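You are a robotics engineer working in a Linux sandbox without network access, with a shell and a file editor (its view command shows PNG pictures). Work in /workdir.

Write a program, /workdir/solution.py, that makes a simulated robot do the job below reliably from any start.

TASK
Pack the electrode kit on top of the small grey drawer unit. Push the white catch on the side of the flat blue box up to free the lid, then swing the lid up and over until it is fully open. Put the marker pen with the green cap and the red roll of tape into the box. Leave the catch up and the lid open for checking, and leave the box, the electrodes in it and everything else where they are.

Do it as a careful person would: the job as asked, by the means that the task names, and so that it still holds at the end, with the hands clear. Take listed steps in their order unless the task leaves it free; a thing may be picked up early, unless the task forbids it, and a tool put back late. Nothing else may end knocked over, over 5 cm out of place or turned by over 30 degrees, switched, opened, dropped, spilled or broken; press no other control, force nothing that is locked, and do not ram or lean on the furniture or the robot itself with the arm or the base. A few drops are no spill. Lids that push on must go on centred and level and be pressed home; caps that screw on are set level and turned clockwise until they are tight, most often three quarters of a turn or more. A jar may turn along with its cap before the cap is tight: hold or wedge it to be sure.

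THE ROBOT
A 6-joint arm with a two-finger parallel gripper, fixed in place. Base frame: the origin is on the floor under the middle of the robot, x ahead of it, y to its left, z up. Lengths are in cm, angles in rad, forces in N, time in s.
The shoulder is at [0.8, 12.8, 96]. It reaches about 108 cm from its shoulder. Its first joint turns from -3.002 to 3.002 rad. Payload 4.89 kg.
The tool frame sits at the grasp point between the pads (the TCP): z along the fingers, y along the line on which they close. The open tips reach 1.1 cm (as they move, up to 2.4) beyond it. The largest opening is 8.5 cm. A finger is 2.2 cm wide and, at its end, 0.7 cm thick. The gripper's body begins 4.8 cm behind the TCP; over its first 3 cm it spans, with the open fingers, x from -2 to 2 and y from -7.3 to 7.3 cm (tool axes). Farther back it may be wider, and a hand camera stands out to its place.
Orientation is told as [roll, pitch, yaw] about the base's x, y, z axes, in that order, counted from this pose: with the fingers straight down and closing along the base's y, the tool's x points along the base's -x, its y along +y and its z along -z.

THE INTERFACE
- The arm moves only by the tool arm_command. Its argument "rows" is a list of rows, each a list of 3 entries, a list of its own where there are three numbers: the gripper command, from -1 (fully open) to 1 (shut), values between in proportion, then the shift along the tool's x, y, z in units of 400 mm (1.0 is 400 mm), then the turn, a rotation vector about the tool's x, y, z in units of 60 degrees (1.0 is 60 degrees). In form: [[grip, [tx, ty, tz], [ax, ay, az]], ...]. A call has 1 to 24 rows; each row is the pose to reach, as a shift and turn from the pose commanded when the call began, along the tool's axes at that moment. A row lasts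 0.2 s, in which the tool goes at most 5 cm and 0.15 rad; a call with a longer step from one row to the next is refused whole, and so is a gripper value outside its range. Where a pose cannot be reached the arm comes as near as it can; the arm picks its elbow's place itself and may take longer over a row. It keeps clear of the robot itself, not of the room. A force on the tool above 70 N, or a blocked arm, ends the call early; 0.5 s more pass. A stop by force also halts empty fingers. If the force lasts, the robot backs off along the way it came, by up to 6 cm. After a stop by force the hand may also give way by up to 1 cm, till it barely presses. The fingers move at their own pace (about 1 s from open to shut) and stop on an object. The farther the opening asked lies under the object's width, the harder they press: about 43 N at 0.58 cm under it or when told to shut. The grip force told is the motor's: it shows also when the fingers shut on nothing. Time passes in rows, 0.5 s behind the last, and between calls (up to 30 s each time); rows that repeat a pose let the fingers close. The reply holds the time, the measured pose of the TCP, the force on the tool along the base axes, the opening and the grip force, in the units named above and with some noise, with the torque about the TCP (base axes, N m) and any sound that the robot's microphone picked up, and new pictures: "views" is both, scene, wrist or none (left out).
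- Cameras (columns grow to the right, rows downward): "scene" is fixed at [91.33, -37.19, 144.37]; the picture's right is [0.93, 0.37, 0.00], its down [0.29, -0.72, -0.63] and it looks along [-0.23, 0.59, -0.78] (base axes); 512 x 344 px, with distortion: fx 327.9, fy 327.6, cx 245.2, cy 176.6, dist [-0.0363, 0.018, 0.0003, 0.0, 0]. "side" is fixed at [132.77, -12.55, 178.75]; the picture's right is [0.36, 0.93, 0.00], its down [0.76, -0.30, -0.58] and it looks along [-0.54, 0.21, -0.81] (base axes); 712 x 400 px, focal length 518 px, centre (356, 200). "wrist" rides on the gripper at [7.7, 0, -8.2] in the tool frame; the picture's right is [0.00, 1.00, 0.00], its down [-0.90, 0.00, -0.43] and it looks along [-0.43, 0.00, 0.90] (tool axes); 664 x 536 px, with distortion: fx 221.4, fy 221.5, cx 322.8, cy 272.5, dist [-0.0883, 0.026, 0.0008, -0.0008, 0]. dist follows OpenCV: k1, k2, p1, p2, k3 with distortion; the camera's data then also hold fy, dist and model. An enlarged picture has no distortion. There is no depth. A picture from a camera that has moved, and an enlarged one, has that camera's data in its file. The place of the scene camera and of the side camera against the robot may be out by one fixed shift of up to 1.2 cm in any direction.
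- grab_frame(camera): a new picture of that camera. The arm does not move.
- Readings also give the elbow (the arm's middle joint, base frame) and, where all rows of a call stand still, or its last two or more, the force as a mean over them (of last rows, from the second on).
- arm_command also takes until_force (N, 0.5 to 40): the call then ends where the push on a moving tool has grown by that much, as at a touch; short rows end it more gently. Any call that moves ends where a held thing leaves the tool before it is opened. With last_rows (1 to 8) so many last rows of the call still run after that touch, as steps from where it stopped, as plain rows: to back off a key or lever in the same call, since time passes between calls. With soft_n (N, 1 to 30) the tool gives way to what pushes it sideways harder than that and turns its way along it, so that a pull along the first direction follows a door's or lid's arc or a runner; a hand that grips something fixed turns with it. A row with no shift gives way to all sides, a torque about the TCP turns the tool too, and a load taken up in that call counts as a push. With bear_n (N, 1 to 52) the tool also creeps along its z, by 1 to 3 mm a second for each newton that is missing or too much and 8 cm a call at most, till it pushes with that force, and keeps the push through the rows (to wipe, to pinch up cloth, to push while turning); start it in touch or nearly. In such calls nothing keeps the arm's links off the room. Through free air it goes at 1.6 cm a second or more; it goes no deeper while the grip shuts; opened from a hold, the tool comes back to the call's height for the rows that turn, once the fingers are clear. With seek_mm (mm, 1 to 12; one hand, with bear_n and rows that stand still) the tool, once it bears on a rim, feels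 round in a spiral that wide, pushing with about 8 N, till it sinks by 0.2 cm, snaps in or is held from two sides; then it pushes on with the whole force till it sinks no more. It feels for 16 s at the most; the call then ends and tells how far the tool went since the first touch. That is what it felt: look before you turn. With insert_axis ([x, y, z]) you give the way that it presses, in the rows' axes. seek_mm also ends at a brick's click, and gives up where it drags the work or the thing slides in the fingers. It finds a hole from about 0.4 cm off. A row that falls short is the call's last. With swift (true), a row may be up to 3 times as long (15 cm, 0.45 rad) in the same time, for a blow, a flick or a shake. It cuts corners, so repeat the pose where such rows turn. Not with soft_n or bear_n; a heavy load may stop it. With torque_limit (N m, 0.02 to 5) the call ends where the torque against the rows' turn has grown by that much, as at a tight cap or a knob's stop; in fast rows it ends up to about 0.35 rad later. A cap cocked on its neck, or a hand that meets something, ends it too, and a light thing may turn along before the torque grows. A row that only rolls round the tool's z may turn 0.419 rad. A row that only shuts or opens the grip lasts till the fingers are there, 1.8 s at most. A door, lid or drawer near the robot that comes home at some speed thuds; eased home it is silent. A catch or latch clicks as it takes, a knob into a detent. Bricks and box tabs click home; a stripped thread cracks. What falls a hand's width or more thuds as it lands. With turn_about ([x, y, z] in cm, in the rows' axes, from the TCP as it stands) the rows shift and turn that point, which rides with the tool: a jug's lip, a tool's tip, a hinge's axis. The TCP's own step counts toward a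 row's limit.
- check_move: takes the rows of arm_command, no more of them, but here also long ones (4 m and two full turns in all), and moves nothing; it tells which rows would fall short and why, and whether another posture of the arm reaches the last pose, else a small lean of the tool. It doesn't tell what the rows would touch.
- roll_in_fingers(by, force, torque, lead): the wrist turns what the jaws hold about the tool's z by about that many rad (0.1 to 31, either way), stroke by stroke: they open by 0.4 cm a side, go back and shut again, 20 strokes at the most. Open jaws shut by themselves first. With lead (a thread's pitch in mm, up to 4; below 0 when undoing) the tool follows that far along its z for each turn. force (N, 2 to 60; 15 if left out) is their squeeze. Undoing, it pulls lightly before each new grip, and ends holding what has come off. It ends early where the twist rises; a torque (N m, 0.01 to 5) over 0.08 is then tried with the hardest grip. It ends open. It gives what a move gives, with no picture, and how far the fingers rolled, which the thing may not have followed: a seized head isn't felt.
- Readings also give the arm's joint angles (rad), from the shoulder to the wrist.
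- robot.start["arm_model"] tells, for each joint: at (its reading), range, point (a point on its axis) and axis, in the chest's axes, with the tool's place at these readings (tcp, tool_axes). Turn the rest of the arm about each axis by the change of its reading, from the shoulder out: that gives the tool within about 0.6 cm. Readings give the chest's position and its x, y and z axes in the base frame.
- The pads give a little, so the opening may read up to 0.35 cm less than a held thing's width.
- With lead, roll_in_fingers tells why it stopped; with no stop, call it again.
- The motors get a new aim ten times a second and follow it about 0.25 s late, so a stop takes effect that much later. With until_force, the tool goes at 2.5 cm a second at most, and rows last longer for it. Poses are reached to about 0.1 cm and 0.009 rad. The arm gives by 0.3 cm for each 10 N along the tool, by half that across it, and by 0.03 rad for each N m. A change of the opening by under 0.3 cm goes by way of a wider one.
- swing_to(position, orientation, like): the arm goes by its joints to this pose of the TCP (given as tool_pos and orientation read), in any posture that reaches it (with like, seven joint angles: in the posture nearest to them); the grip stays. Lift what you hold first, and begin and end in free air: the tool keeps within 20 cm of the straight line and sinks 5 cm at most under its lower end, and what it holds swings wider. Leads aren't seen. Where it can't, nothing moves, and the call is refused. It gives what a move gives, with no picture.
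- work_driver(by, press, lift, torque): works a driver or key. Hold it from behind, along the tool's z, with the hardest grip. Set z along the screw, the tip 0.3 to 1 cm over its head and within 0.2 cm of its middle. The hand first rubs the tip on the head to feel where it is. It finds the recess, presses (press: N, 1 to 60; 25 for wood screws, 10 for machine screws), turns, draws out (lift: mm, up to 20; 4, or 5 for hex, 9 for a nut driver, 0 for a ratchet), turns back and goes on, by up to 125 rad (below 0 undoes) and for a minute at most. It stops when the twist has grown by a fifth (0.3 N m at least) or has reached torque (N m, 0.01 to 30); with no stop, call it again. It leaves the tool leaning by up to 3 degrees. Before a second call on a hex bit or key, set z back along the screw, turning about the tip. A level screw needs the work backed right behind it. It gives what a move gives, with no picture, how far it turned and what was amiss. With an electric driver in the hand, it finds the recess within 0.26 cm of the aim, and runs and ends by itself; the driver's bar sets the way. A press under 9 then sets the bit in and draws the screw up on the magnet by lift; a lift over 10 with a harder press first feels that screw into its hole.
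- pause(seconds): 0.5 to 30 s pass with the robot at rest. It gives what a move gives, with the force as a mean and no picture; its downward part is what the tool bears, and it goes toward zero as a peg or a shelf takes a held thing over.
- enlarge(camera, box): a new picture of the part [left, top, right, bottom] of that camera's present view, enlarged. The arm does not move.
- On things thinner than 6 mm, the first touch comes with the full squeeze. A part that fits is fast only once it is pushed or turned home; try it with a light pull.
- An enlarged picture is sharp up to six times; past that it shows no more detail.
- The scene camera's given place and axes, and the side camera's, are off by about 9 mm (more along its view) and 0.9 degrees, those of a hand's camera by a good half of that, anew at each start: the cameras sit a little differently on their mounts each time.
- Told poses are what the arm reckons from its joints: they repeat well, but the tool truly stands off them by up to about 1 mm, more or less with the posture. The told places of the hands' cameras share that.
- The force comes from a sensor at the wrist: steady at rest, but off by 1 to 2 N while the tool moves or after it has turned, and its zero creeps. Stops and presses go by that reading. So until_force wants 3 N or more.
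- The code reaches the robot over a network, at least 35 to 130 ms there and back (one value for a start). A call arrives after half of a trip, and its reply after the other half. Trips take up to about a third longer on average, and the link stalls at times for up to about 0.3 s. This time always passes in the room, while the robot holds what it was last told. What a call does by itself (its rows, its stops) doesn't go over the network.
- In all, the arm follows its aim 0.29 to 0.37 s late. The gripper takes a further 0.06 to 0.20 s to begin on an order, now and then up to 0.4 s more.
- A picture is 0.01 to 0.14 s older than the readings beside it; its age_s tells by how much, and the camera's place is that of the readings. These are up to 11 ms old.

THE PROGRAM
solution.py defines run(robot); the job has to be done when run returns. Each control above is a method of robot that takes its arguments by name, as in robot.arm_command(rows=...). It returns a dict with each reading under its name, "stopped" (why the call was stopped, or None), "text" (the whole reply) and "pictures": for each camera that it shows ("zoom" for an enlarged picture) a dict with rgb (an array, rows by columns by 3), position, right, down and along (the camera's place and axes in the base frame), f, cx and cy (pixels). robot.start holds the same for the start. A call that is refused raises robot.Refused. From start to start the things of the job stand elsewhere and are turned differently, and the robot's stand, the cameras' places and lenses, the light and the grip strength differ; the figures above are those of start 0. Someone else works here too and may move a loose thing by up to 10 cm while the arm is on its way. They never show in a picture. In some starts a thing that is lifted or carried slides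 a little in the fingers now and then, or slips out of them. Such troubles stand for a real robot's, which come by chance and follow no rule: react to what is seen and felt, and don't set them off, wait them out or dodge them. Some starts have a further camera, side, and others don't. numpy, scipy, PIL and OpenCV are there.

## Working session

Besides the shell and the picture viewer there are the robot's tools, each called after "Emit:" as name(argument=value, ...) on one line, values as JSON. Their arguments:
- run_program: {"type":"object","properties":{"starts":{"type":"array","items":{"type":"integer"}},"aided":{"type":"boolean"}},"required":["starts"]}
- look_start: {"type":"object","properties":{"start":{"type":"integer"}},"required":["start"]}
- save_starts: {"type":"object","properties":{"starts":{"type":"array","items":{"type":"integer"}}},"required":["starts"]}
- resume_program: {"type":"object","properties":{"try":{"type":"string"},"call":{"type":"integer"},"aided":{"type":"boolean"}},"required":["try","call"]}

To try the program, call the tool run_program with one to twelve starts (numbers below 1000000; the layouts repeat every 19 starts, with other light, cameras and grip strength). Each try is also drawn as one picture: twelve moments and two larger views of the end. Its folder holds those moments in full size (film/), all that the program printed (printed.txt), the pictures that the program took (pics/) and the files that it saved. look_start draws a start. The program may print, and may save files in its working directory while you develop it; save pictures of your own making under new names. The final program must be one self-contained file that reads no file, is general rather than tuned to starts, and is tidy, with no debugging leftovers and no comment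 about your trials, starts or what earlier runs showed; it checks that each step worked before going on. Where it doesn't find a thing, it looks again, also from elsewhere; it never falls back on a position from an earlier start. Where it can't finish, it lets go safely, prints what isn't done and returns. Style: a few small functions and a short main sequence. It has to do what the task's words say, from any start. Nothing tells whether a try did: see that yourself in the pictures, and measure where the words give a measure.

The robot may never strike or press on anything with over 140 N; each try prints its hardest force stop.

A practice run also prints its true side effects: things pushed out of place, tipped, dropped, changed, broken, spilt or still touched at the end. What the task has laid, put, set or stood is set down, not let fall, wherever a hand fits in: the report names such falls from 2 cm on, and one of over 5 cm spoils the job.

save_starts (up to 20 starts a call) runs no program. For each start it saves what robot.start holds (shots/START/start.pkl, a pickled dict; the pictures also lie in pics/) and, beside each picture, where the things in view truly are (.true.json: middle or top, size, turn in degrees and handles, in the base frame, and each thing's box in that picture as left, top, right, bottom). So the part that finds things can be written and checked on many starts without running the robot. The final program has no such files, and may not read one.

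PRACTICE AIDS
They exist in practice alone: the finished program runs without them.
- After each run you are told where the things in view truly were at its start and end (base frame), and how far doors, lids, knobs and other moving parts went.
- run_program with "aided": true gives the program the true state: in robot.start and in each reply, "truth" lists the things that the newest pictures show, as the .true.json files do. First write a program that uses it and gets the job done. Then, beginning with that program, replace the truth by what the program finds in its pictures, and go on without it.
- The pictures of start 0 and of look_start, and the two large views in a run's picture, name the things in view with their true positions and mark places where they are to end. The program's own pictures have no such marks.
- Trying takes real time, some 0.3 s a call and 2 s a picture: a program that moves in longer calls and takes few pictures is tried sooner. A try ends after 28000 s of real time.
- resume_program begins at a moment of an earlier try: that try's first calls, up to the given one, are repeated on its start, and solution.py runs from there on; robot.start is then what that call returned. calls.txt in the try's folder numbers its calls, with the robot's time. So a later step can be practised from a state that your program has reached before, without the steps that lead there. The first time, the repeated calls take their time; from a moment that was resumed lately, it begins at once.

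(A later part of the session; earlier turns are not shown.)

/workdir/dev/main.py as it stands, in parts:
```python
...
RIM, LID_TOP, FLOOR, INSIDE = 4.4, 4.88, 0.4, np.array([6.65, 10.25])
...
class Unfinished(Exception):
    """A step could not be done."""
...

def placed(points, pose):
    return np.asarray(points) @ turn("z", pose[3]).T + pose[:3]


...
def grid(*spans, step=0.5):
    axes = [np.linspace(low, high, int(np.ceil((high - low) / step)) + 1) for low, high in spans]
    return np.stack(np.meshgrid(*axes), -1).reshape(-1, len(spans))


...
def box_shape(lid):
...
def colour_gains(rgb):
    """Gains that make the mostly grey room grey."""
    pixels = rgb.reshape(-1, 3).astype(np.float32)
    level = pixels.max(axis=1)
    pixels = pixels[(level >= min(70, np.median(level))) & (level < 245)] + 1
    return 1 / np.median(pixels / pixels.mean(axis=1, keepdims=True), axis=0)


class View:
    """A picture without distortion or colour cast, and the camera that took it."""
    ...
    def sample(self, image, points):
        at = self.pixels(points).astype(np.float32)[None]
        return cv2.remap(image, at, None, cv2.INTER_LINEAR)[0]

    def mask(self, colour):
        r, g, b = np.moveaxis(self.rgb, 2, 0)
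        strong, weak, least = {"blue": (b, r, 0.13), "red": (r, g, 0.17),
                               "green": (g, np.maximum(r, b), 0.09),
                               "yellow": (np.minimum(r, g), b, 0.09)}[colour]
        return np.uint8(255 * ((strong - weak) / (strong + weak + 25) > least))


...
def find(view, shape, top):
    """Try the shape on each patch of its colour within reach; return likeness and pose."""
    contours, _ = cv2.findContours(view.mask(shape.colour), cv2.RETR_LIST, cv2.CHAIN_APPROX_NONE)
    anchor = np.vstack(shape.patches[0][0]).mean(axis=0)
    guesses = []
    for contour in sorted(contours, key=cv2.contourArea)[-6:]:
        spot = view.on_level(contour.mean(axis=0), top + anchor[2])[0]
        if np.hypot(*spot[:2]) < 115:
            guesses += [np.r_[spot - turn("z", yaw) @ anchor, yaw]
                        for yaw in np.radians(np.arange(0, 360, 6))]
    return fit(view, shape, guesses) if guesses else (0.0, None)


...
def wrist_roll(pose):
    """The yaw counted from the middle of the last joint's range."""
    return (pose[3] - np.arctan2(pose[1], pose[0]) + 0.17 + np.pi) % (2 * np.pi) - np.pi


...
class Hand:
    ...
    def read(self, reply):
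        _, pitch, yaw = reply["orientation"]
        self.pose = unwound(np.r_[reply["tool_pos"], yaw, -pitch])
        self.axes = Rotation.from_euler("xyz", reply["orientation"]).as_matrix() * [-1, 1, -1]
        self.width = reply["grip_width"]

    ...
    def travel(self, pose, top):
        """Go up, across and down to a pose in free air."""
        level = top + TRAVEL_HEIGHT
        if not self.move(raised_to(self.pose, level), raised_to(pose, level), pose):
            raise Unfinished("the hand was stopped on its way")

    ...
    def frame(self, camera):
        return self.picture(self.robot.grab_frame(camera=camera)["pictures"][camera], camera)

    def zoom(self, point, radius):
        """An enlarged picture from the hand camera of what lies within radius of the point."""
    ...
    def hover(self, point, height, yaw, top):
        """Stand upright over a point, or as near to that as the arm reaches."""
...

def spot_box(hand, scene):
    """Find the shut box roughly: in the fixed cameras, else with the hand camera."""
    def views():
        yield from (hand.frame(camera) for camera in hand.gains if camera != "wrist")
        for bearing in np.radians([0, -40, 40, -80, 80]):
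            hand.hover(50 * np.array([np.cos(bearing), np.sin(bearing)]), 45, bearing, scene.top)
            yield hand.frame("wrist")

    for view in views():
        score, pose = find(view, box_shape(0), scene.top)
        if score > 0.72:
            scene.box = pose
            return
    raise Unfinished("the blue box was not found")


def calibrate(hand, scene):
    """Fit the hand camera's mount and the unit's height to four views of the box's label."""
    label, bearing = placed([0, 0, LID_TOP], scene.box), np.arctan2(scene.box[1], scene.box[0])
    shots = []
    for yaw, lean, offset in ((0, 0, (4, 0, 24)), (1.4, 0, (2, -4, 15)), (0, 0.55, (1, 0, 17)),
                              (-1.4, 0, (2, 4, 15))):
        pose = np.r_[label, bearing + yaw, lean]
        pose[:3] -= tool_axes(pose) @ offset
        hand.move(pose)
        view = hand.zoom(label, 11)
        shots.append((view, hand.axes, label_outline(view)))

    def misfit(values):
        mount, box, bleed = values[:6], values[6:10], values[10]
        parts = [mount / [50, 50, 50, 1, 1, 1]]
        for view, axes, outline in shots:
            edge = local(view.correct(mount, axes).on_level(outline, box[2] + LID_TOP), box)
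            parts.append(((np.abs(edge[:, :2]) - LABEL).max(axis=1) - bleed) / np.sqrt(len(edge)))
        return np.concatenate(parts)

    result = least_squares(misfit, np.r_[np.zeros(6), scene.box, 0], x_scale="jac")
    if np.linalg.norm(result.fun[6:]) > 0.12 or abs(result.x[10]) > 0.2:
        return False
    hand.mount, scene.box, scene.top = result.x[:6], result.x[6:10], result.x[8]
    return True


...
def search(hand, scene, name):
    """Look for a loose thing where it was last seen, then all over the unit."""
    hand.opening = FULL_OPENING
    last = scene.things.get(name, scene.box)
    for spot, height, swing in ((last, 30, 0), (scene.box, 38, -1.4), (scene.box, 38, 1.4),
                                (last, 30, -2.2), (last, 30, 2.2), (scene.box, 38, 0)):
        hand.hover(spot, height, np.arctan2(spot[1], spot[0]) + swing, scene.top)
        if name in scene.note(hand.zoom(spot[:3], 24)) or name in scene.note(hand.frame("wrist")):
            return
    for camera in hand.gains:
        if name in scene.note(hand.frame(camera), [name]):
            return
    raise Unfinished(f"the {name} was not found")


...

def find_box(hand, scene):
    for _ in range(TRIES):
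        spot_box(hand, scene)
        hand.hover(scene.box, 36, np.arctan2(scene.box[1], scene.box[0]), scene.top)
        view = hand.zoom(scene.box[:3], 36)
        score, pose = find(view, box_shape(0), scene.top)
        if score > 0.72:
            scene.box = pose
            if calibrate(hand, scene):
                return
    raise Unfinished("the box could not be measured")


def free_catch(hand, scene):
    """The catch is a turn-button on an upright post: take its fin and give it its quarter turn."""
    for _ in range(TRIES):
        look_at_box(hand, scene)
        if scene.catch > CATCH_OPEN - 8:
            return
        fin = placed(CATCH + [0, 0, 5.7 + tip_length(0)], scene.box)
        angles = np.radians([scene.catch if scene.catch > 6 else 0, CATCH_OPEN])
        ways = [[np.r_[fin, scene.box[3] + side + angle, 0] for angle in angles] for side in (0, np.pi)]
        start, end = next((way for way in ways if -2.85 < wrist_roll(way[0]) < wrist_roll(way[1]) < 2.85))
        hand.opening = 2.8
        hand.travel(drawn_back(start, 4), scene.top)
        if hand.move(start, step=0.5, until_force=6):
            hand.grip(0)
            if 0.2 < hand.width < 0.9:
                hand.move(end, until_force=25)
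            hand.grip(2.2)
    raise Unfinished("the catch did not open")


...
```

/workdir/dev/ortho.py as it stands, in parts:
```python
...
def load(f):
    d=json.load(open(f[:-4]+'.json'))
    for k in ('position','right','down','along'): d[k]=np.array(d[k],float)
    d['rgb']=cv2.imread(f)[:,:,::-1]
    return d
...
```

View /workdir/v/a.png

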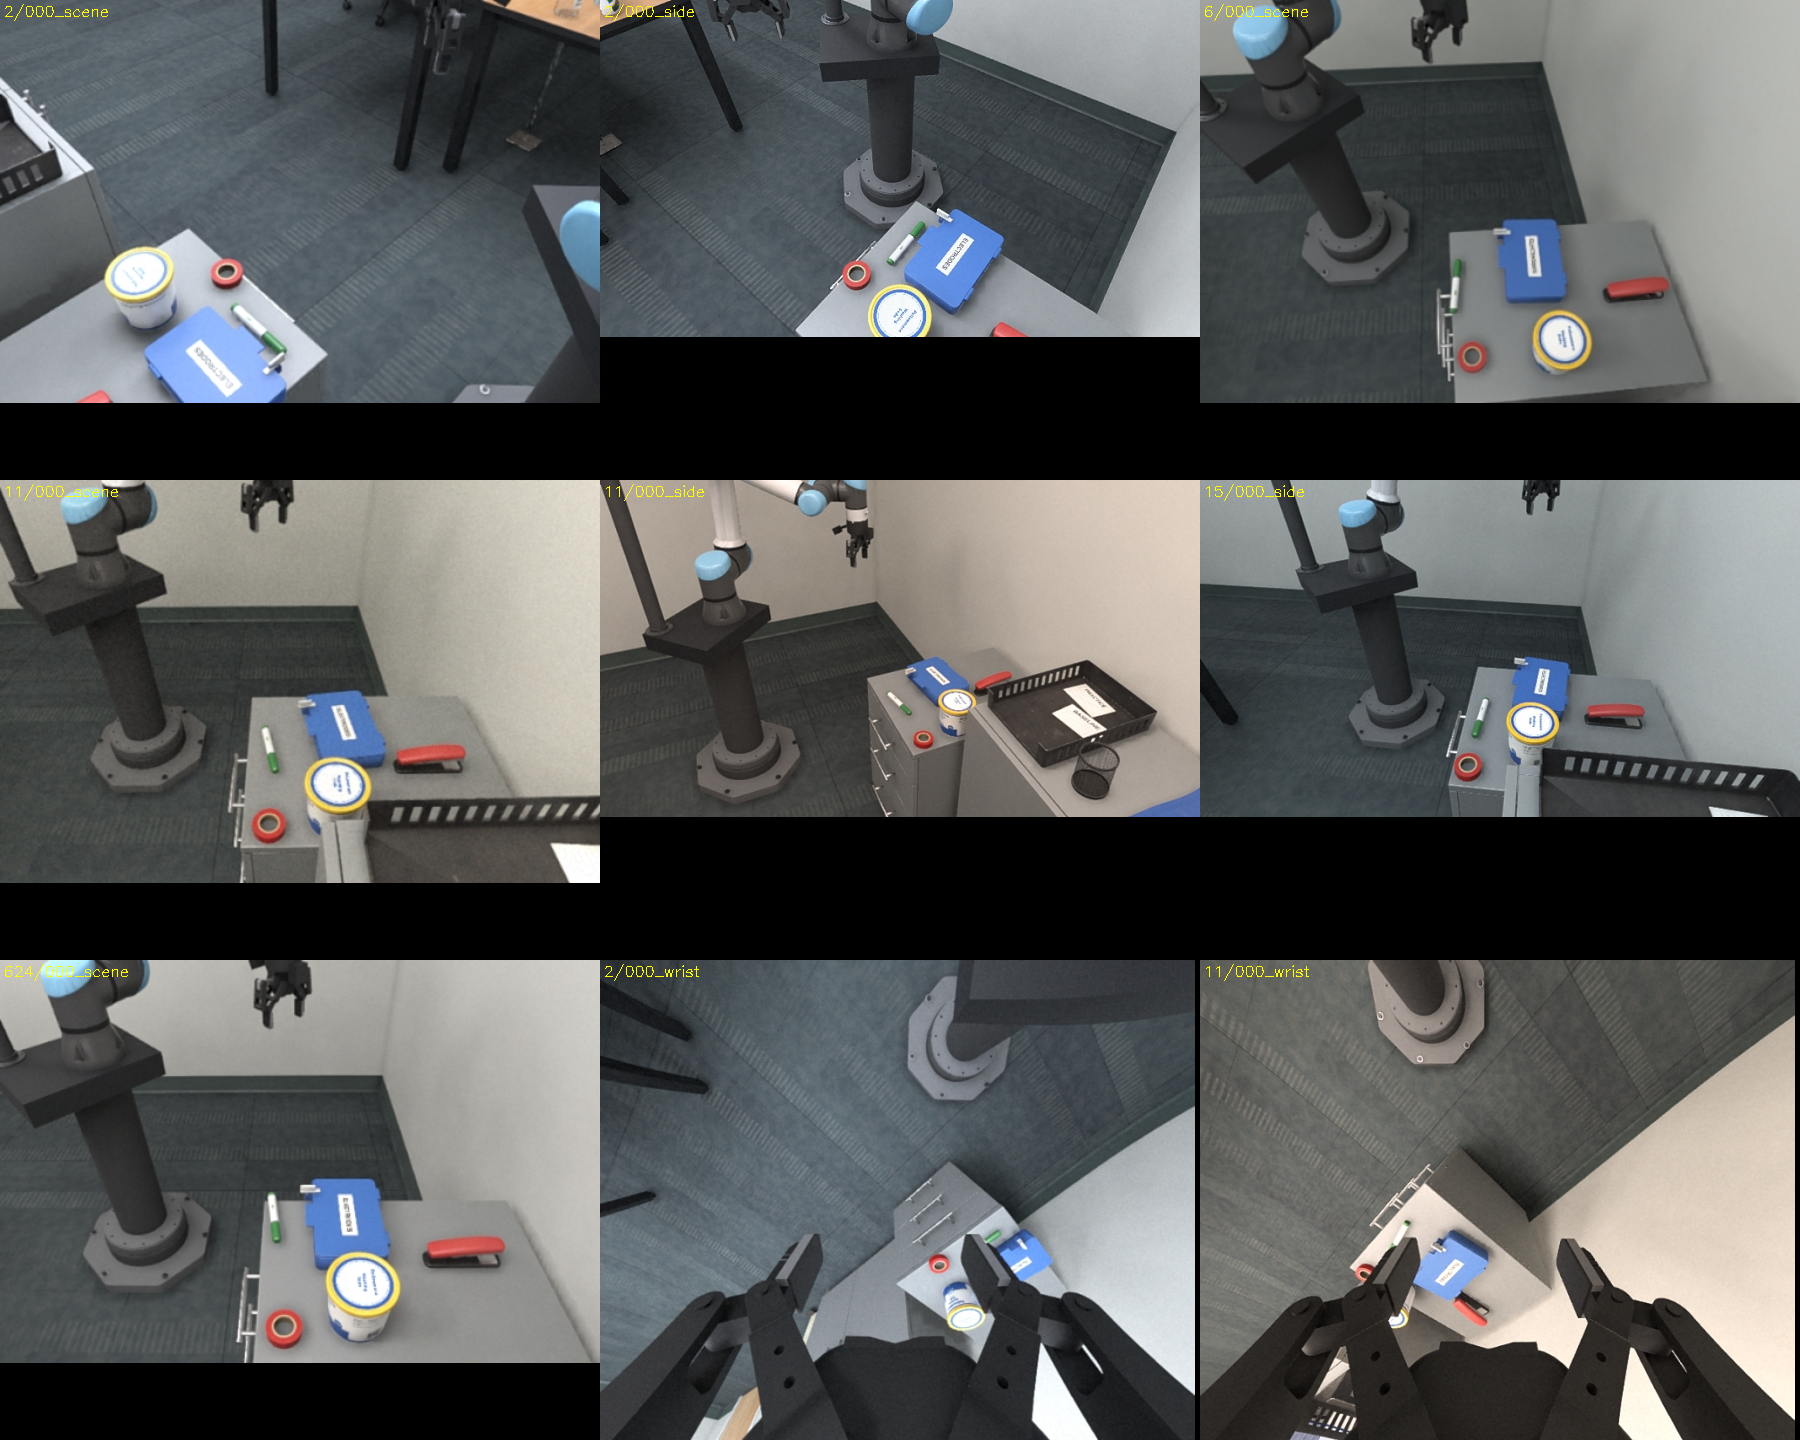

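```bash
cd /workdir && sed -n 308,335p dev/main.py
```

```text
    def hover(self, point, height, yaw, top):
        """Stand upright over a point, or as near to that as the arm reaches."""
        pose = np.r_[point[:2], top + height, yaw, 0]
        while overreach(pose) > 0:
            pose[:2] *= 0.99
        pose[3] -= wrist_roll(pose) - np.clip(wrist_roll(pose), -2.7, 2.7)
        self.travel(pose, top)


# ---------------------------------------------------------------- clearance

def gap(cloud, origin, axes, blocks):
    """Least distance from the cloud to blocks (x from, x to, half y, z) that run back along z."""
    x, y, z = ((cloud - origin) @ axes).T[:, :, None]
    low, high, half, front = np.transpose(blocks)
    outside = np.maximum([np.maximum(low - x, x - high), np.abs(y) - half, z - front], 0)
    return np.sqrt((outside ** 2).sum(axis=0).min())


def hand_gap(cloud, pose, opening):
    side, tip = opening / 2, tip_length(opening)
    blocks = [(-1.1, 1.1, side + 1.3, tip + 0.5), (-2, 2, side + 3.2, tip - 4), (-2, 2, 7.4, tip - 6),
              (-5.5, 3.8, 1.8, -8.3), (-3.8, 3.8, 3.8, -10), (0, 9.7, 1.3, -8.2)]
    return gap(cloud, pose[:3], tool_axes(pose), blocks)


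def load_gap(cloud, pose, hold, item, opening):
```

```bash
cd /workdir/dev && cat > t_col.py <<'EOF'
import sys,pickle,json,glob,time,numpy as np
from main import *
rows=[]
for d in sorted(glob.glob('../shots/*'),key=lambda p:int(p.split('/')[-1])):
    st=pickle.load(open(d+'/start.pkl','rb'))
    T={t['name']:t for f in glob.glob(d+'/pics/*.true.json') for t in json.load(open(f))['things']}
    box=np.r_[T['electrode box lid']['centre'][:2],60,np.radians(T['electrode box']['yaw']-90)]
    line=d.split('/')[-1]
    for cam in ('scene','side','wrist'):
        p=st['pictures'][cam]; v=View(p,colour_gains(p['rgb']))
        pts=placed(grid((-5,5),(-8,8),(4.88,4.88)),box)
        c=v.sample(v.rgb,pts); c=c[(c[:,2]-c[:,0])>25]
        if len(c)<20: line+=' | -'; continue
        r,g,b=np.median(c,axis=0)
        line+=f' | {r:3.0f} {g:3.0f} {b:3.0f} br{(b-r)/(b+r+25):.2f} bg{(b-g)/(b+g+25):.2f}'
    print(line)
for d in glob.glob('../runs/006*'):
    data=pickle.load(open(d+'/data.pkl','rb'))
    line=d[-7:]
    st=pickle.load(open('../shots/'+d.split('start')[1]+'/start.pkl','rb'))
    gains=colour_gains(st['pictures']['wrist']['rgb'])
    for tag,p,_,_,_ in data[:3]:
        v=View(p,gains); c=v.rgb[v.mask('blue')>0]; r,g,b=np.median(c,axis=0)
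        line+=f' | {tag} {r:3.0f} {g:3.0f} {b:3.0f} br{(b-r)/(b+r+25):.2f} bg{(b-g)/(b+g+25):.2f}'
    print(line)
for n,cam,xy in ((6,'scene',(55,35)),(11,'side',(135,100)),(2,'scene',(500,210)),(2,'side',(390,20)),(624,'scene',(55,15))):
    st=pickle.load(open(f'../shots/{n}/start.pkl','rb')); p=st['pictures'][cam]; v=View(p,colour_gains(p['rgb']))
    r,g,b=v.rgb[xy[1],xy[0]]; print(n,cam,f'{r:3.0f} {g:3.0f} {b:3.0f} br{(b-r)/(b+r+25):.2f} bg{(b-g)/(b+g+25):.2f}', find(v,box_shape(0),60))
EOF
python3 t_col.py
```

```text
0 |  89 131 214 br0.38 bg0.22 | 111 155 240 br0.34 bg0.20 | 117 156 230 br0.30 bg0.18
1 |  76 115 188 br0.39 bg0.22 | 101 129 188 br0.28 bg0.17 | 119 160 232 br0.30 bg0.17
2 | 162 184 237 br0.18 bg0.12 | 101 141 214 br0.33 bg0.19 | 124 166 236 br0.29 bg0.16
3 | 125 151 211 br0.24 bg0.16 |  74 113 187 br0.40 bg0.23 |  94 133 202 br0.34 bg0.19
4 |  72 110 179 br0.39 bg0.22 | 131 153 212 br0.22 bg0.15 | 107 145 215 br0.31 bg0.18
5 |  79 120 195 br0.39 bg0.22 |  72 109 178 br0.38 bg0.22 | 136 183 244 br0.27 bg0.14
6 |  68 102 170 br0.39 bg0.23 |  55  83 141 br0.39 bg0.23 |  85 119 185 br0.34 bg0.20
7 |  60  91 153 br0.39 bg0.23 | 100 129 192 br0.29 bg0.18 |  88 123 190 br0.33 bg0.20
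8 |  81 122 200 br0.39 bg0.22 |  96 144 226 br0.38 bg0.21 | 133 170 235 br0.26 bg0.15
9 |  97 142 225 br0.37 bg0.21 | 114 161 248 br0.35 bg0.20 | 138 180 252 br0.27 bg0.16
10 | 139 161 223 br0.22 bg0.15 |  72 103 166 br0.36 bg0.22 |  95 138 216 br0.36 bg0.21
11 |  80 121 198 br0.39 bg0.22 |  76 114 187 br0.39 bg0.23 | 135 174 249 br0.28 bg0.17
12 |  99 135 205 br0.32 bg0.19 |  56  86 143 br0.39 bg0.23 |  99 137 209 br0.33 bg0.19
13 |  83 127 208 br0.40 bg0.22 |  72 108 178 br0.39 bg0.23 | 145 187 236 br0.22 bg0.11
14 |  65  99 166 br0.39 bg0.23 | 106 132 191 br0.27 bg0.17 | 103 143 219 br0.34 bg0.20
15 |  58  87 146 br0.38 bg0.23 |  69 106 179 br0.40 bg0.23 | 118 148 203 br0.25 bg0.15
16 |  91 133 208 br0.36 bg0.21 | 177 196 246 br0.15 bg0.11 | 113 152 223 br0.31 bg0.18
17 |  55  83 139 br0.38 bg0.23 |  64  98 166 br0.40 bg0.23 | 106 146 223 br0.33 bg0.20
18 | 128 149 207 br0.22 bg0.15 |  68 103 172 br0.39 bg0.23 |  90 125 192 br0.33 bg0.20
119 |  61  91 153 br0.38 bg0.23 |  74 111 182 br0.38 bg0.22 | 100 137 207 br0.32 bg0.19
220 |  95 140 219 br0.36 bg0.21 |  90 122 186 br0.32 bg0.19 | 125 168 245 br0.30 bg0.18
321 | 100 148 233 br0.37 bg0.21 |  85 130 207 br0.38 bg0.21 | 116 154 223 br0.29 bg0.17
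422 |  68 103 169 br0.39 bg0.22 | 122 145 204 br0.23 bg0.16 | 121 158 233 br0.30 bg0.18
523 |  79 114 181 br0.36 bg0.21 |  91 124 191 br0.33 bg0.20 | 118 163 232 br0.30 bg0.16
624 |  84 128 208 br0.39 bg0.22 |  62  94 156 br0.39 bg0.23 | 131 169 244 br0.28 bg0.17
725 |  91 122 187 br0.32 bg0.20 |  76 114 187 br0.39 bg0.22 |  98 136 208 br0.33 bg0.20
826 | 107 156 243 br0.36 bg0.21 | 154 180 250 br0.22 bg0.15 | 119 159 234 br0.30 bg0.18
927 |  84 125 201 br0.38 bg0.21 |  58  88 149 br0.39 bg0.23 | 102 137 207 br0.32 bg0.19
1028 |  67 102 171 br0.40 bg0.23 |  87 129 204 br0.37 bg0.21 | 130 167 244 br0.29 bg0.18
1129 | 110 137 196 br0.26 bg0.16 |  71 108 176 br0.39 bg0.22 | 106 148 226 br0.34 bg0.20
1230 |  71 106 173 br0.38 bg0.22 |  86 130 208 br0.38 bg0.22 | 115 157 235 br0.32 bg0.19
1331 |  59  89 151 br0.39 bg0.23 | 124 146 200 br0.22 bg0.15 | 120 163 249 br0.33 bg0.20
1432 |  67 102 170 br0.39 bg0.23 |  58  87 147 br0.39 bg0.23 | 103 141 211 br0.32 bg0.18
1533 |  78 119 192 br0.39 bg0.22 | 132 161 228 br0.25 bg0.16 |  95 134 199 br0.33 bg0.18
1634 |  86 130 210 br0.39 bg0.22 |  94 144 231 br0.39 bg0.22 | 113 148 208 br0.28 bg0.16
1735 |  65  98 163 br0.39 bg0.23 | 147 171 236 br0.22 bg0.15 | 116 156 234 br0.32 bg0.19
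1836 | 144 168 224 br0.20 bg0.14 |  89 134 214 br0.38 bg0.22 | 177 213 242 br0.15 bg0.06
1937 |  76 116 188 br0.39 bg0.22 | 107 136 196 br0.27 bg0.17 | 113 157 236 br0.33 bg0.19
_start2 | over 137 173 236 br0.25 bg0.15 | cal  78  99 153 br0.30 bg0.19 | cal  71  95 150 br0.32 bg0.20
_start7 | over 103 137 206 br0.31 bg0.19 | cal  64  86 137 br0.33 bg0.21 | cal  63  87 141 br0.34 bg0.21
_start3 | over 112 147 220 br0.30 bg0.19 | cal  71  94 145 br0.31 bg0.19 | cal  65  91 146 br0.35 bg0.21
_start1 | over 117 151 220 br0.28 bg0.17 | cal  77 100 155 br0.30 bg0.19 | cal  73 100 158 br0.33 bg0.21
start10 | over  97 131 198 br0.32 bg0.19 | cal  73  98 153 br0.32 bg0.20 | cal  62  89 143 br0.35 bg0.21
_start8 | over 134 174 250 br0.28 bg0.17 | cal  84 112 172 br0.32 bg0.19 | cal  74 106 170 br0.36 bg0.21
start15 | over 122 162 231 br0.29 bg0.17 | cal  82 108 168 br0.31 bg0.20 | cal  69  96 154 br0.34 bg0.21
start13 | over 125 161 232 br0.28 bg0.17 | cal  96 124 187 br0.30 bg0.19 | cal  79 110 172 br0.34 bg0.20
6 scene 107 153 184 br0.24 bg0.09 (np.float64(0.6633713667863481), array([-65.7594131 ,  23.95304903,  60.        ,   7.04656145]))
11 side 160 212 238 br0.19 bg0.06 (np.float64(0.728102926315346), array([-60.24341043,  63.93246826,  60.        ,   6.81416848]))
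2 scene 106 142 162 br0.19 bg0.06 (np.float64(0.555586419686107), array([71.74795103,  6.18150699, 60.        ,  7.9579039 ]))
2 side  99 132 152 br0.19 bg0.06 (np.float64(0.7701130919833739), array([-38.98913681,  20.03069779,  60.        ,   4.21709517]))
624 scene 147 198 237 br0.22 bg0.08 (np.float64(0.6514521706041956), array([-103.37930561,   34.9948994 ,   60.        ,    6.97743959]))
```

```bash
cd /workdir && python3 - <<'EOF'
s=open('dev/main.py').read()
s=s.replace('''        if np.hypot(*spot[:2]) < 115:''','''        if spot[0] > 15 and np.hypot(*spot[:2]) < 115:''')
s=s.replace('''"""Try the shape on each patch of its colour within reach; return likeness and pose."""''','''"""Try the shape on each patch of its colour ahead of the robot; return likeness and pose."""''')
a=s.index('def spot_box'); b=s.index('def calibrate')
s=s[:a]+'''def box_hints(hand, scene):
    """Where the box may be: by the fixed cameras, then by looking round with the hand camera."""
    home = hand.pose
    for swing in (0, 1.2, -1.2, 2.4, -2.4):
        if swing:
            hand.travel(home + [0, 0, 0, swing, 0], scene.top)
        seen = [find(hand.frame(camera), box_shape(0), scene.top) for camera in hand.gains]
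        yield from (pose for score, pose in sorted(seen, key=lambda hit: -hit[0]) if score > 0.45)


'''+s[b:]
a=s.index('def find_box'); b=s.index('def free_catch')
s=s[:a]+'''def find_box(hand, scene):
    for hint in box_hints(hand, scene):
        hand.hover(hint, 36, bearing(hint), scene.top)
        score, scene.box = find(hand.zoom(hint[:3], 36), box_shape(0), scene.top)
        if score > 0.7 and calibrate(hand, scene):
            return
    raise Unfinished("the blue box was not found")


'''+s[b:]
s=s.replace('''def placed(points, pose):''','''def bearing(point):
    return np.arctan2(point[1], point[0])


def placed(points, pose):''')
s=s.replace('''    label, bearing = placed([0, 0, LID_TOP], scene.box), np.arctan2(scene.box[1], scene.box[0])
    shots = []''','''    label, shots = placed([0, 0, LID_TOP], scene.box), []''')
s=s.replace('np.r_[label, bearing + yaw, lean]','np.r_[label, bearing(label) + yaw, lean]')
s=s.replace('np.arctan2(pose[1], pose[0])','bearing(pose)').replace('np.arctan2(spot[1], spot[0])','bearing(spot)').replace('np.arctan2(scene.box[1], scene.box[0])','bearing(scene.box)')
open('dev/main.py','w').write(s)
EOF
cat dev/main.py dev/shim.py > solution.py; python3 -c "import solution"
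```

```text
(no output)
```

Emit:
run_program(starts=[0], aided=true)

```text
start 0: the program ran to its end; ended at 467 s after 197 calls; force stops 0; side effects: none; picture: runs/007_start0/film.png
truly, at the start (base frame, cm): electrode box catch middle [76.6, 17.0, 65.6], turned to -0.0 degrees (shut 0.0, open 90.0); electrode box lid middle [85.9, 20.6, 64.6], turned to -0.0 degrees (shut 0.0, open 105.0); marker pen middle [77.7, -2.8, 60.9], turned -56.0 degrees; electrode box middle [85.5, 20.0, 62.5], turned 152.0 degrees; insulating tape middle [86.7, -11.2, 60.9], turned -151.0 degrees
truly, at the end (base frame, cm): electrode box catch middle [76.8, 17.1, 65.6], turned to 88.5 degrees (shut 0.0, open 90.0); electrode box lid middle [90.4, 29.5, 71.4], turned to 105.0 degrees (shut 0.0, open 105.0); marker pen middle [88.0, 18.9, 61.3], turned -27.0 degrees; electrode box middle [85.9, 20.4, 62.5], turned 154.0 degrees; insulating tape middle [87.1, -10.7, 60.9], turned -151.0 degrees; lid middle [99.8, 2.3, 70.6], turned -45.0 degrees; snap electrode middle [80.6, 23.7, 60.8], turned 154.0 degrees; snap electrode middle [79.4, 20.9, 60.8], turned 154.0 degrees; snap electrode middle [81.8, 26.6, 60.8], turned 154.0 degrees; snap electrode middle [77.7, 22.5, 60.8], turned 154.0 degrees; snap electrode middle [78.9, 25.4, 60.8], turned 154.0 degrees; snap electrode middle [80.1, 28.2, 60.8], turned 154.0 degrees; stapler arm middle [106.8, 26.2, 64.1], turned to -0.0 degrees (shut 0.0, open 9.0); washing soda tub middle [99.8, 2.3, 65.4], turned -45.0 degrees; stapler middle [106.9, 26.3, 61.6], turned -135.0 degrees; top drawer unit drawer middle [88.6, 8.0, 50.3], slid to 0.0 (shut 0.0, open 45.5)
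truly, parts that move: electrode box catch turns from 0 (shut) to 90 (open) degrees: -0 at the start, -0 to 88.5 on the way, 88.5 at the end; electrode box lid turns from 0 (shut) to 105 (open) degrees: -0 at the start, -0 to 105 on the way, 105 at the end; stapler arm turns from 0 (shut) to 9 (open) degrees: -0 at the start, -0 to -0 on the way, -0 at the end; top drawer unit drawer slides from 0 (shut) to 455 (open) mm: 0 at the start, 0 to 0 on the way, 0 at the end; middle drawer unit drawer slides from 0 (shut) to 455 (open) mm: 0 at the start, 0 to 0 on the way, 0 at the end; left supply cupboard door turns from 0 (shut) to 108 (open) degrees: 0 at the start, 0 to 0 on the way, 0 at the end
 [87.31, -10.83, 89.99] [0.002, -0.119] F[0.0, -0.5, -0.5] w8.52  ['mean force: [-0.06, -0.5, -0.5]']
   find green 140 0.43 [96.2, 15.24, 60.01, 153.91] 0.6s
   find red 48 0.92 [87.14, -10.75, 60.01, 131.51] 0.2s
   find yellow 192 0.74 [99.96, 2.1, 60.01, 13.85] 0.3s
   find red 288 0.17 [85.83, -9.86, 60.01, 84.46] 0.1s
search ['tape'] None 1.3s
choose_hold ['tape'] [0.0, 0.0, 2.12, 3.67, 0.0] 0.1s
    #185 t440.4 n8 [87.2, -10.73, 74.1] [-0.002, -0.321] F[-0.5, 0.0, -0.1] w8.52  
   find red 48 0.94 [87.15, -10.71, 60.01, 328.1] 0.1s
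    #187 t442.4 n1 [87.2, -10.73, 74.11] [-0.002, -0.321] F[-0.4, 0.3, 0.3] w8.24  ['mean force: [-0.34, 0.08, 0.14]']
    #188 t443.8 n3 [87.07, -10.74, 68.12] [0.0, -0.321] F[0.0, -0.1, 0.1] w8.24  
    #189 t447.2 n13 [87.15, -10.69, 62.18] [-0.002, -0.321] F[-0.5, 0.1, 0.4] w8.24 6 
      TRUTH insulating tape [87.1, -10.7, 61.0] -151.0 0
    #190 t449.4 n1 [87.15, -10.69, 62.15] [0.002, -0.328] F[-0.5, -0.4, 0.5] w6.04  ['mean force: [-0.37, -0.28, 0.28]']
pick ['tape'] [0.0, 0.0, 2.12, 3.67, 0.0] 0.4s
choose_spot ['tape'] None 1.8s
      TRUTH insulating tape [87.1, -10.7, 66.9] -151.0 0
    #191 t453.0 n5 [87.2, -10.68, 68.11] [0.002, -0.328] F[-0.5, -0.2, -0.9] w6.04  ['mean force: [-0.54, -0.01, -0.44]']
carry ['tape'] True 0.0s
      TRUTH insulating tape [87.1, -10.7, 62.2] -151.0 0
    #192 t456.0 n11 [87.18, -10.67, 63.36] [0.002, -0.328] F[0.2, -0.2, 0.1] w6.04 4 
      TRUTH insulating tape [87.1, -10.7, 61.0] -151.0 0
    #193 t458.7 n13 [87.09, -10.71, 62.15] [-0.004, -0.328] F[0.2, 0.2, 0.4] w6.04 4 ["stopped in row 11: the force on the tool changed by as much as was asked; the commanded pose now lies on the row's line, as far along as the tool got"]
set_down [] True 0.0s
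      TRUTH insulating tape [87.1, -10.7, 60.9] -151.0 0
    #194 t460.1 n1 [87.09, -10.71, 62.15] [-0.004, -0.328] F[0.3, -0.2, 0.2] w7.24  ['mean force: [0.03, 0.13, 0.19]']
put_in_box ['tape'] None 1.8s
    #195 t462.5 n8 [87.13, -10.77, 85.05] [0.001, -0.328] F[0.0, 0.6, -0.5] w7.24  
    #196 t466.6 n17 [85.83, 20.14, 89.98] [0.004, 1.115] F[1.2, -1.3, -1.2] w8.52  ['mean force: [1.11, -0.93, -1.03]']
   find blue 554 0.53 [90.99, 22.88, 60.01, 334.16] 0.4s
   find blue 554 0.9 [86.3, 21.07, 60.01, 63.0] 0.3s
look_at_box [86.3, 21.07, 60.01, 63.0] lid 105 catch 90 contents 438  
   find green 140 0.76 [88.17, 18.98, 60.01, 332.52] 0.3s
   find red 48 0.34 [109.25, 25.77, 60.01, 25.85] 0.1s
Not finished: the tape is not in the box.
```

```bash
cd /workdir && head -150 runs/007_start0/printed.txt | cut -c1-200; ls runs/007_start0/pics/*.png | head -40
```

```text
   find blue 554 0.93 [82.87, 21.82, 60.0, 62.95] 0.4s
   find blue 554 0.93 [86.15, 19.91, 60.0, 61.93] 0.4s
   find blue 554 0.93 [85.2, 21.33, 60.0, 62.09] 0.5s
    #4 t6.1 n17 [86.17, 19.89, 95.99] [0.0, 0.228] F[-0.1, -0.2, 0.1] w8.52  ['mean force: [0.67, 0.06, 0.48]']
   find blue 554 0.95 [86.13, 20.49, 60.0, 61.79] 0.8s
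    #6 t8.6 n4 [89.96, 21.43, 88.86] [0.0, 0.229] F[0.3, 0.0, 0.7] w8.52  
    #8 t12.4 n14 [82.07, 22.24, 79.89] [-0.002, 1.635] F[1.8, -0.9, -0.7] w8.52  
    #10 t16.2 n15 [78.29, 18.6, 79.93] [-0.55, 0.237] F[0.3, -0.1, 0.0] w8.52  
    #12 t20.2 n15 [83.24, 17.0, 79.84] [0.004, -1.166] F[-1.6, 1.0, 1.6] w8.52  
calibrate [85.99, 20.74, 60.01, 61.94] lid 0 catch 0 contents 0 [-0.08, 0.44, -0.17, 0.0, 0.01, -0.0] True
    #14 t24.5 n17 [85.96, 20.91, 97.97] [0.002, 0.237] F[0.4, -0.2, -0.3] w8.52  ['mean force: [0.21, 0.08, -0.15]']
   find green 140 0.7 [77.69, -2.72, 60.01, 302.96] 0.3s
   find red 48 0.9 [86.57, -11.3, 60.01, 299.98] 0.3s
   find yellow 192 0.85 [99.81, 2.08, 60.01, 172.35] 0.3s
   find red 288 0.95 [106.78, 25.92, 60.01, 41.85] 0.2s
    #16 t28.7 n11 [85.53, 19.84, 90.05] [0.0, 1.077] F[1.0, -0.6, -0.2] w8.52  ['mean force: [1.23, -0.64, -0.32]']
   find blue 554 0.95 [86.07, 20.78, 60.01, 62.07] 0.7s
   find blue 554 0.64 [87.79, 24.1, 60.01, 241.48] 0.3s
look_at_box [86.07, 20.78, 60.01, 62.07] lid 0 catch -2 contents 0  
    #18 t32.8 n10 [76.75, 16.96, 72.08] [0.002, 1.086] F[0.9, -0.4, -0.5] w2.8  
    #19 t35.3 n9 [76.73, 17.04, 68.18] [-0.005, 1.086] F[0.0, -0.6, 0.1] w2.8 6 
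      TRUTH electrode box catch [76.7, 17.0, 65.6] -0.0 
      TRUTH electrode box [85.6, 20.0, 62.5] 152.0 0
    #20 t36.9 n1 [76.72, 17.04, 68.17] [-0.005, 1.086] F[-0.3, -0.2, 0.6] w0.48  ['mean force: [0.22, -0.34, 0.07]']
      TRUTH electrode box catch [76.7, 17.0, 65.6] 88.4 
      TRUTH electrode box lid [86.1, 20.9, 64.6] -0.0 
      TRUTH electrode box [85.8, 20.3, 62.5] 154.0 0
    #21 t40.9 n16 [76.68, 17.0, 68.17] [-0.002, 2.655] F[1.1, -1.6, 3.7] w0.48 25 
      TRUTH electrode box catch [76.7, 17.0, 65.6] 88.5 
    #22 t42.2 n1 [76.68, 17.0, 68.04] [-0.002, 2.655] F[1.0, -1.1, -1.1] w2.2  ['mean force: [1.18, -0.9, 0.03]']
    #23 t47.4 n22 [85.57, 19.91, 90.1] [0.005, 1.078] F[0.2, 0.0, -0.5] w8.52  ['mean force: [0.22, 0.1, -0.21]']
   find blue 554 0.96 [86.29, 21.02, 60.01, 63.28] 0.3s
   find blue 554 0.64 [87.85, 24.27, 60.01, 242.64] 0.3s
look_at_box [86.29, 21.02, 60.01, 63.28] lid 0 catch 94 contents 0  
free_catch [] None 2.0s
    #25 t52.2 n16 [80.72, 10.05, 67.4] [-0.612, 1.11] F[0.0, 0.3, -0.4] w0.0  
    #26 t55.0 n10 [81.92, 12.24, 63.8] [-0.62, 1.107] F[0.0, -0.4, 0.4] w0.0 5 
      TRUTH electrode box catch [76.8, 17.1, 65.6] 88.5 
      TRUTH electrode box lid [90.4, 29.5, 71.4] 105.0 
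      TRUTH electrode box [85.9, 20.4, 62.5] 154.0 0
    #27 t66.6 n24 [89.88, 27.96, 78.55] [-0.608, 1.098] F[-0.3, 0.0, -0.4] w0.0 12 
    #28 t68.2 n4 [87.79, 23.94, 85.03] [-0.604, 1.103] F[0.4, 0.5, -0.6] w0.0  
    #29 t70.7 n9 [85.83, 20.14, 90.11] [-0.005, 1.107] F[0.7, 0.2, -0.5] w8.48  ['mean force: [0.09, -0.27, -0.12]']
   find blue 554 0.5 [92.82, 26.58, 60.01, 153.6] 0.4s
   find blue 554 0.93 [86.3, 21.0, 60.01, 63.23] 0.4s
look_at_box [86.3, 21.0, 60.01, 63.23] lid 105 catch 88 contents 167  
open_lid [] None 1.0s
    #31 t75.3 n14 [77.65, -2.68, 90.03] [0.0, -0.04] F[-0.9, 1.0, 0.6] w8.48  ['mean force: [-0.8, 0.76, 0.58]']
   find green 140 0.8 [77.76, -2.69, 60.01, 302.97] 0.2s
   find red 48 0.92 [86.69, -11.26, 60.01, 115.55] 0.2s
   find yellow 192 0.05 [95.06, 2.25, 60.01, 90.04] 0.2s
   find red 288 0.45 [106.47, 25.5, 60.01, 40.3] 0.2s
search ['marker pen'] None 0.8s
choose_hold ['marker pen'] [0.0, 0.0, 2.69, 0.0, 0.0] 0.0s
    #33 t79.9 n14 [77.69, -2.72, 74.7] [0.004, -0.997] F[-1.9, 2.1, 1.8] w8.48  
   find green 140 0.86 [77.85, -2.65, 60.01, 303.15] 0.4s
    #35 t82.1 n1 [77.69, -2.71, 74.7] [0.004, -0.997] F[-2.0, 1.8, 2.0] w4.04  ['mean force: [-1.85, 1.92, 1.96]']
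    #36 t83.5 n3 [77.95, -2.67, 68.69] [-0.005, -0.988] F[-1.8, 1.7, 1.4] w4.04  
    #37 t86.8 n13 [77.77, -2.69, 62.71] [-0.005, -0.996] F[-0.3, 0.1, -0.1] w4.04 6 
      TRUTH marker pen [77.7, -2.7, 60.9] -57.0 0
    #38 t88.4 n1 [77.86, -2.67, 62.69] [0.003, -0.996] F[-0.6, 0.4, 0.0] w1.68  ['mean force: [-0.43, 0.44, 0.04]']
pick ['marker pen'] [0.0, 0.0, 2.69, 0.0, 0.0] 0.5s
choose_spot ['marker pen'] [88.17, 18.94, 63.1, -0.47, 0.0] 0.2s
      TRUTH marker pen [88.0, 18.9, 69.3] -27.0 1
    #39 t93.0 n18 [88.04, 19.0, 71.09] [-0.002, -0.469] F[0.2, -1.0, -0.8] w1.68  
carry ['marker pen'] True 0.0s
measure_hold ['marker pen'] [-0.1, 0.0, 2.69, 0.0, 0.0] 0.1s
choose_spot ['marker pen'] [88.08, 18.99, 63.1, -0.47, 0.0] 0.1s
      TRUTH marker pen [88.0, 18.9, 66.9] -27.0 0
    #41 t94.8 n4 [88.1, 18.98, 68.67] [0.002, -0.461] F[0.3, -0.5, -0.2] w1.68  
carry ['marker pen'] True 0.0s
      TRUTH marker pen [88.0, 18.9, 62.5] -27.0 1
    #42 t97.6 n10 [88.1, 18.99, 64.34] [-0.002, -0.468] F[0.3, 0.2, -0.4] w1.64 4 
      TRUTH marker pen [88.0, 18.9, 61.3] -27.0 0
    #43 t100.6 n13 [88.09, 19.01, 63.11] [0.004, -0.468] F[0.2, -0.5, 0.3] w1.64 4 ["stopped in row 12: the force on the tool changed by as much as was asked; the commanded pose now lies on the row's 
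set_down [] True 0.0s
    #44 t101.8 n1 [88.08, 19.01, 63.1] [0.004, -0.468] F[0.2, -0.3, -0.1] w2.72  ['mean force: [0.09, -0.31, -0.18]']
put_in_box ['marker pen'] None 0.4s
    #45 t104.2 n8 [88.14, 19.04, 85.02] [0.004, -0.468] F[-0.2, -0.2, -0.2] w2.72  
    #46 t108.5 n18 [85.9, 20.16, 89.98] [0.007, 1.107] F[1.5, -1.1, -1.9] w8.52  ['mean force: [1.63, -1.33, -1.84]']
   find blue 554 0.45 [92.79, 26.58, 60.01, 153.84] 0.3s
   find blue 554 0.9 [86.36, 21.13, 60.01, 63.19] 0.5s
look_at_box [86.36, 21.13, 60.01, 63.19] lid 102 catch 92 contents 424  
   find green 140 0.76 [88.19, 18.99, 60.01, 332.59] 0.3s
   find red 48 0.34 [109.1, 25.66, 60.01, 27.43] 0.1s
    #48 t113.8 n15 [86.56, -11.3, 89.93] [0.005, -0.127] F[0.2, 0.1, -0.6] w8.52  ['mean force: [0.45, -0.44, -0.43]']
   find green 140 0.43 [96.16, 15.2, 60.01, 153.16] 0.5s
   find red 48 0.91 [86.72, -11.17, 60.01, 306.72] 0.2s
   find yellow 192 0.73 [99.93, 2.09, 60.01, 60.15] 0.3s
   find red 288 0.17 [85.3, -10.2, 60.01, 264.05] 0.1s
search ['tape'] None 1.1s
choose_hold ['tape'] [0.0, 0.0, 2.12, 0.7, 0.0] 0.1s
    #50 t117.5 n8 [86.74, -11.16, 74.16] [-0.002, -0.235] F[-0.1, -0.3, -0.3] w8.52  
   find red 48 0.94 [86.77, -11.13, 60.01, 77.17] 0.2s
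    #52 t119.5 n1 [86.74, -11.16, 74.18] [-0.003, -0.235] F[0.4, -0.4, -0.3] w8.24  ['mean force: [0.18, -0.51, -0.49]']
    #53 t120.8 n3 [86.71, -11.17, 68.06] [0.005, -0.236] F[-0.2, -0.3, -0.6] w8.24  
    #54 t124.2 n13 [86.83, -11.16, 62.19] [-0.002, -0.23] F[0.5, -0.1, 0.2] w8.24 6 
      TRUTH insulating tape [86.7, -11.1, 61.0] -151.0 0
    #55 t126.5 n1 [86.83, -11.16, 62.21] [-0.002, -0.23] F[0.4, 0.2, 0.2] w6.04  ['mean force: [0.43, -0.03, 0.16]']
pick ['tape'] [0.0, 0.0, 2.12, 0.7, 0.0] 0.4s
choose_spot ['tape'] None 2.1s
      TRUTH insulating tape [86.7, -11.1, 66.8] -151.0 0
    #56 t130.3 n5 [86.78, -11.14, 68.04] [-0.003, -0.23] F[0.4, -0.2, -0.7] w6.04  ['mean force: [0.36, -0.06, -0.42]']
carry ['tape'] True 0.0s
      TRUTH insulating tape [86.7, -11.1, 62.2] -151.0 0
    #57 t133.3 n11 [86.78, -11.16, 63.44] [-0.003, -0.23] F[-0.1, -0.3, 0.3] w6.04 4 
      TRUTH insulating tape [86.8, -11.1, 60.9] -151.0 0
    #58 t136.4 n13 [86.89, -11.12, 62.19] [-0.002, -0.23] F[0.0, 0.3, -0.2] w6.04 4 ["stopped in row 12: the force on the tool changed by as much as was asked; the commanded pose now lies on the row's
set_down [] True 0.0s
    #59 t137.8 n1 [86.88, -11.11, 62.18] [0.004, -0.23] F[0.2, 0.5, -0.2] w7.24  ['mean force: [0.02, 0.44, -0.28]']
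put_in_box ['tape'] None 2.2s
    #60 t140.1 n8 [86.87, -11.07, 85.01] [-0.002, -0.23] F[0.0, 0.5, -0.6] w7.24  
    #61 t144.1 n16 [85.87, 20.24, 90.07] [0.0, 1.105] F[1.8, -1.3, -1.6] w8.52  ['mean force: [1.41, -0.85, -1.6]']
   find blue 554 0.46 [92.84, 26.61, 60.01, 153.51] 0.4s
   find blue 554 0.9 [86.28, 21.01, 60.01, 63.34] 0.3s
look_at_box [86.28, 21.01, 60.01, 63.34] lid 105 catch 88 contents 419  
   find green 140 0.75 [88.18, 19.0, 60.01, 332.45] 0.2s
   find red 48 0.34 [109.29, 25.85, 60.01, 62.33] 0.1s
    #63 t149.2 n15 [86.9, -11.19, 89.96] [0.002, -0.131] F[0.4, 0.4, -0.7] w8.52  ['mean force: [0.29, 0.24, -0.72]']
   find green 140 0.43 [96.21, 15.28, 60.01, 153.95] 0.7s
   find red 48 0.92 [86.83, -11.09, 60.01, 0.01] 0.2s
   find yellow 192 0.73 [99.97, 2.1, 60.01, 52.36] 0.2s
   find red 288 0.16 [87.01, -11.19, 60.01, 91.18] 0.1s
search ['tape'] None 1.3s
choose_hold ['tape'] [0.0, 0.0, 2.12, 5.93, 0.0] 0.1s
    #65 t153.0 n8 [86.83, -11.09, 74.14] [-0.002, -0.348] F[0.4, 0.0, -0.4] w8.52  
   find red 48 0.94 [86.84, -11.05, 60.01, 324.31] 0.1s
    #67 t154.9 n1 [86.83, -11.09, 74.14] [-0.002, -0.348] F[0.2, 0.2, -0.2] w8.24  ['mean force: [0.24, 0.0, -0.33]']
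    #68 t156.3 n3 [86.84, -11.09, 68.1] [-0.002, -0.348] F[0.1, 0.3, -0.2] w8.24  
    #69 t159.6 n13 [86.8, -10.98, 62.13] [0.003, -0.348] F[-0.5, 0.4, -0.1] w8.24 6 
      TRUTH insulating tape [86.8, -11.0, 60.9] -151.0 0
    #70 t161.9 n1 [86.8, -10.98, 62.16] [0.003, -0.348] F[-0.5, -0.1, -0.3] w6.08  ['mean force: [-0.52, -0.02, -0.32]']
pick ['tape'] [0.0, 0.0, 2.12, 5.93, 0.0] 0.3s
choose_spot ['tape'] None 2.1s
      TRUTH insulating tape [86.8, -11.0, 66.9] -151.0 0
    #71 t165.7 n5 [86.81, -10.99, 68.16] [0.003, -0.348] F[0.1, -0.2, -0.7] w6.08  ['mean force: [-0.24, -0.12, -0.59]']
carry ['tape'] True 0.0s
      TRUTH insulating tape [86.9, -11.0, 62.1] -151.0 0
    #72 t168.7 n11 [86.85, -10.98, 63.32] [0.003, -0.348] F[-0.4, 0.0, 0.2] w6.08 4 
      TRUTH insulating tape [86.8, -11.0, 61.0] -151.0 0
    #73 t171.7 n13 [86.79, -11.02, 62.17] [-0.002, -0.347] F[0.2, 0.1, 0.6] w6.08 4 ["stopped in row 12: the force on the tool changed by as much as was asked; the commanded pose now lies on the row's
set_down [] True 0.0s
      TRUTH insulating tape [86.8, -11.0, 60.9] -151.0 0
    #74 t173.0 n1 [86.79, -11.02, 62.17] [-0.002, -0.347] F[0.3, -0.1, 0.1] w7.28  ['mean force: [0.23, 0.01, 0.18]']
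put_in_box ['tape'] None 2.1s
    #75 t175.4 n8 [86.76, -11.01, 85.06] [-0.002, -0.347] F[0.2, 0.4, -0.1] w7.28  
    #76 t179.6 n17 [85.93, 20.09, 90.13] [-0.002, 1.1] F[1.4, -1.0, -1.3] w8.52  ['mean force: [1.43, -0.93, -1.18]']
   find blue 554 0.46 [92.96, 26.81, 60.01, 153.08] 0.7s
   find blue 554 0.9 [86.35, 21.05, 60.01, 63.53] 0.5s
look_at_box [86.35, 21.05, 60.01, 63.53] lid 105 catch 88 contents 428  
runs/007_start0/pics/000_scene.png
runs/007_start0/pics/000_side.png
runs/007_start0/pics/000_wrist.png
runs/007_start0/pics/001_scene.png
runs/007_start0/pics/002_wrist.png
runs/007_start0/pics/003_side.png
runs/007_start0/pics/006_zoom.png
runs/007_start0/pics/008_zoom.png
runs/007_start0/pics/011_zoom.png
runs/007_start0/pics/013_zoom.png
runs/007_start0/pics/016_zoom.png
runs/007_start0/pics/018_zoom.png
runs/007_start0/pics/021_zoom.png
runs/007_start0/pics/031_zoom.png
runs/007_start0/pics/039_zoom.png
runs/007_start0/pics/042_zoom.png
runs/007_start0/pics/044_zoom.png
runs/007_start0/pics/052_zoom.png
runs/007_start0/pics/062_zoom.png
runs/007_start0/pics/064_zoom.png
runs/007_start0/pics/067_zoom.png
runs/007_start0/pics/081_zoom.png
runs/007_start0/pics/083_zoom.png
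runs/007_start0/pics/086_zoom.png
runs/007_start0/pics/099_zoom.png
runs/007_start0/pics/102_zoom.png
runs/007_start0/pics/104_zoom.png
runs/007_start0/pics/117_zoom.png
runs/007_start0/pics/120_zoom.png
runs/007_start0/pics/122_zoom.png
runs/007_start0/pics/135_zoom.png
runs/007_start0/pics/137_zoom.png
runs/007_start0/pics/139_zoom.png
runs/007_start0/pics/152_zoom.png
runs/007_start0/pics/155_zoom.png
runs/007_start0/pics/157_zoom.png
runs/007_start0/pics/169_zoom.png
runs/007_start0/pics/172_zoom.png
runs/007_start0/pics/174_zoom.png
runs/007_start0/pics/186_zoom.png
```

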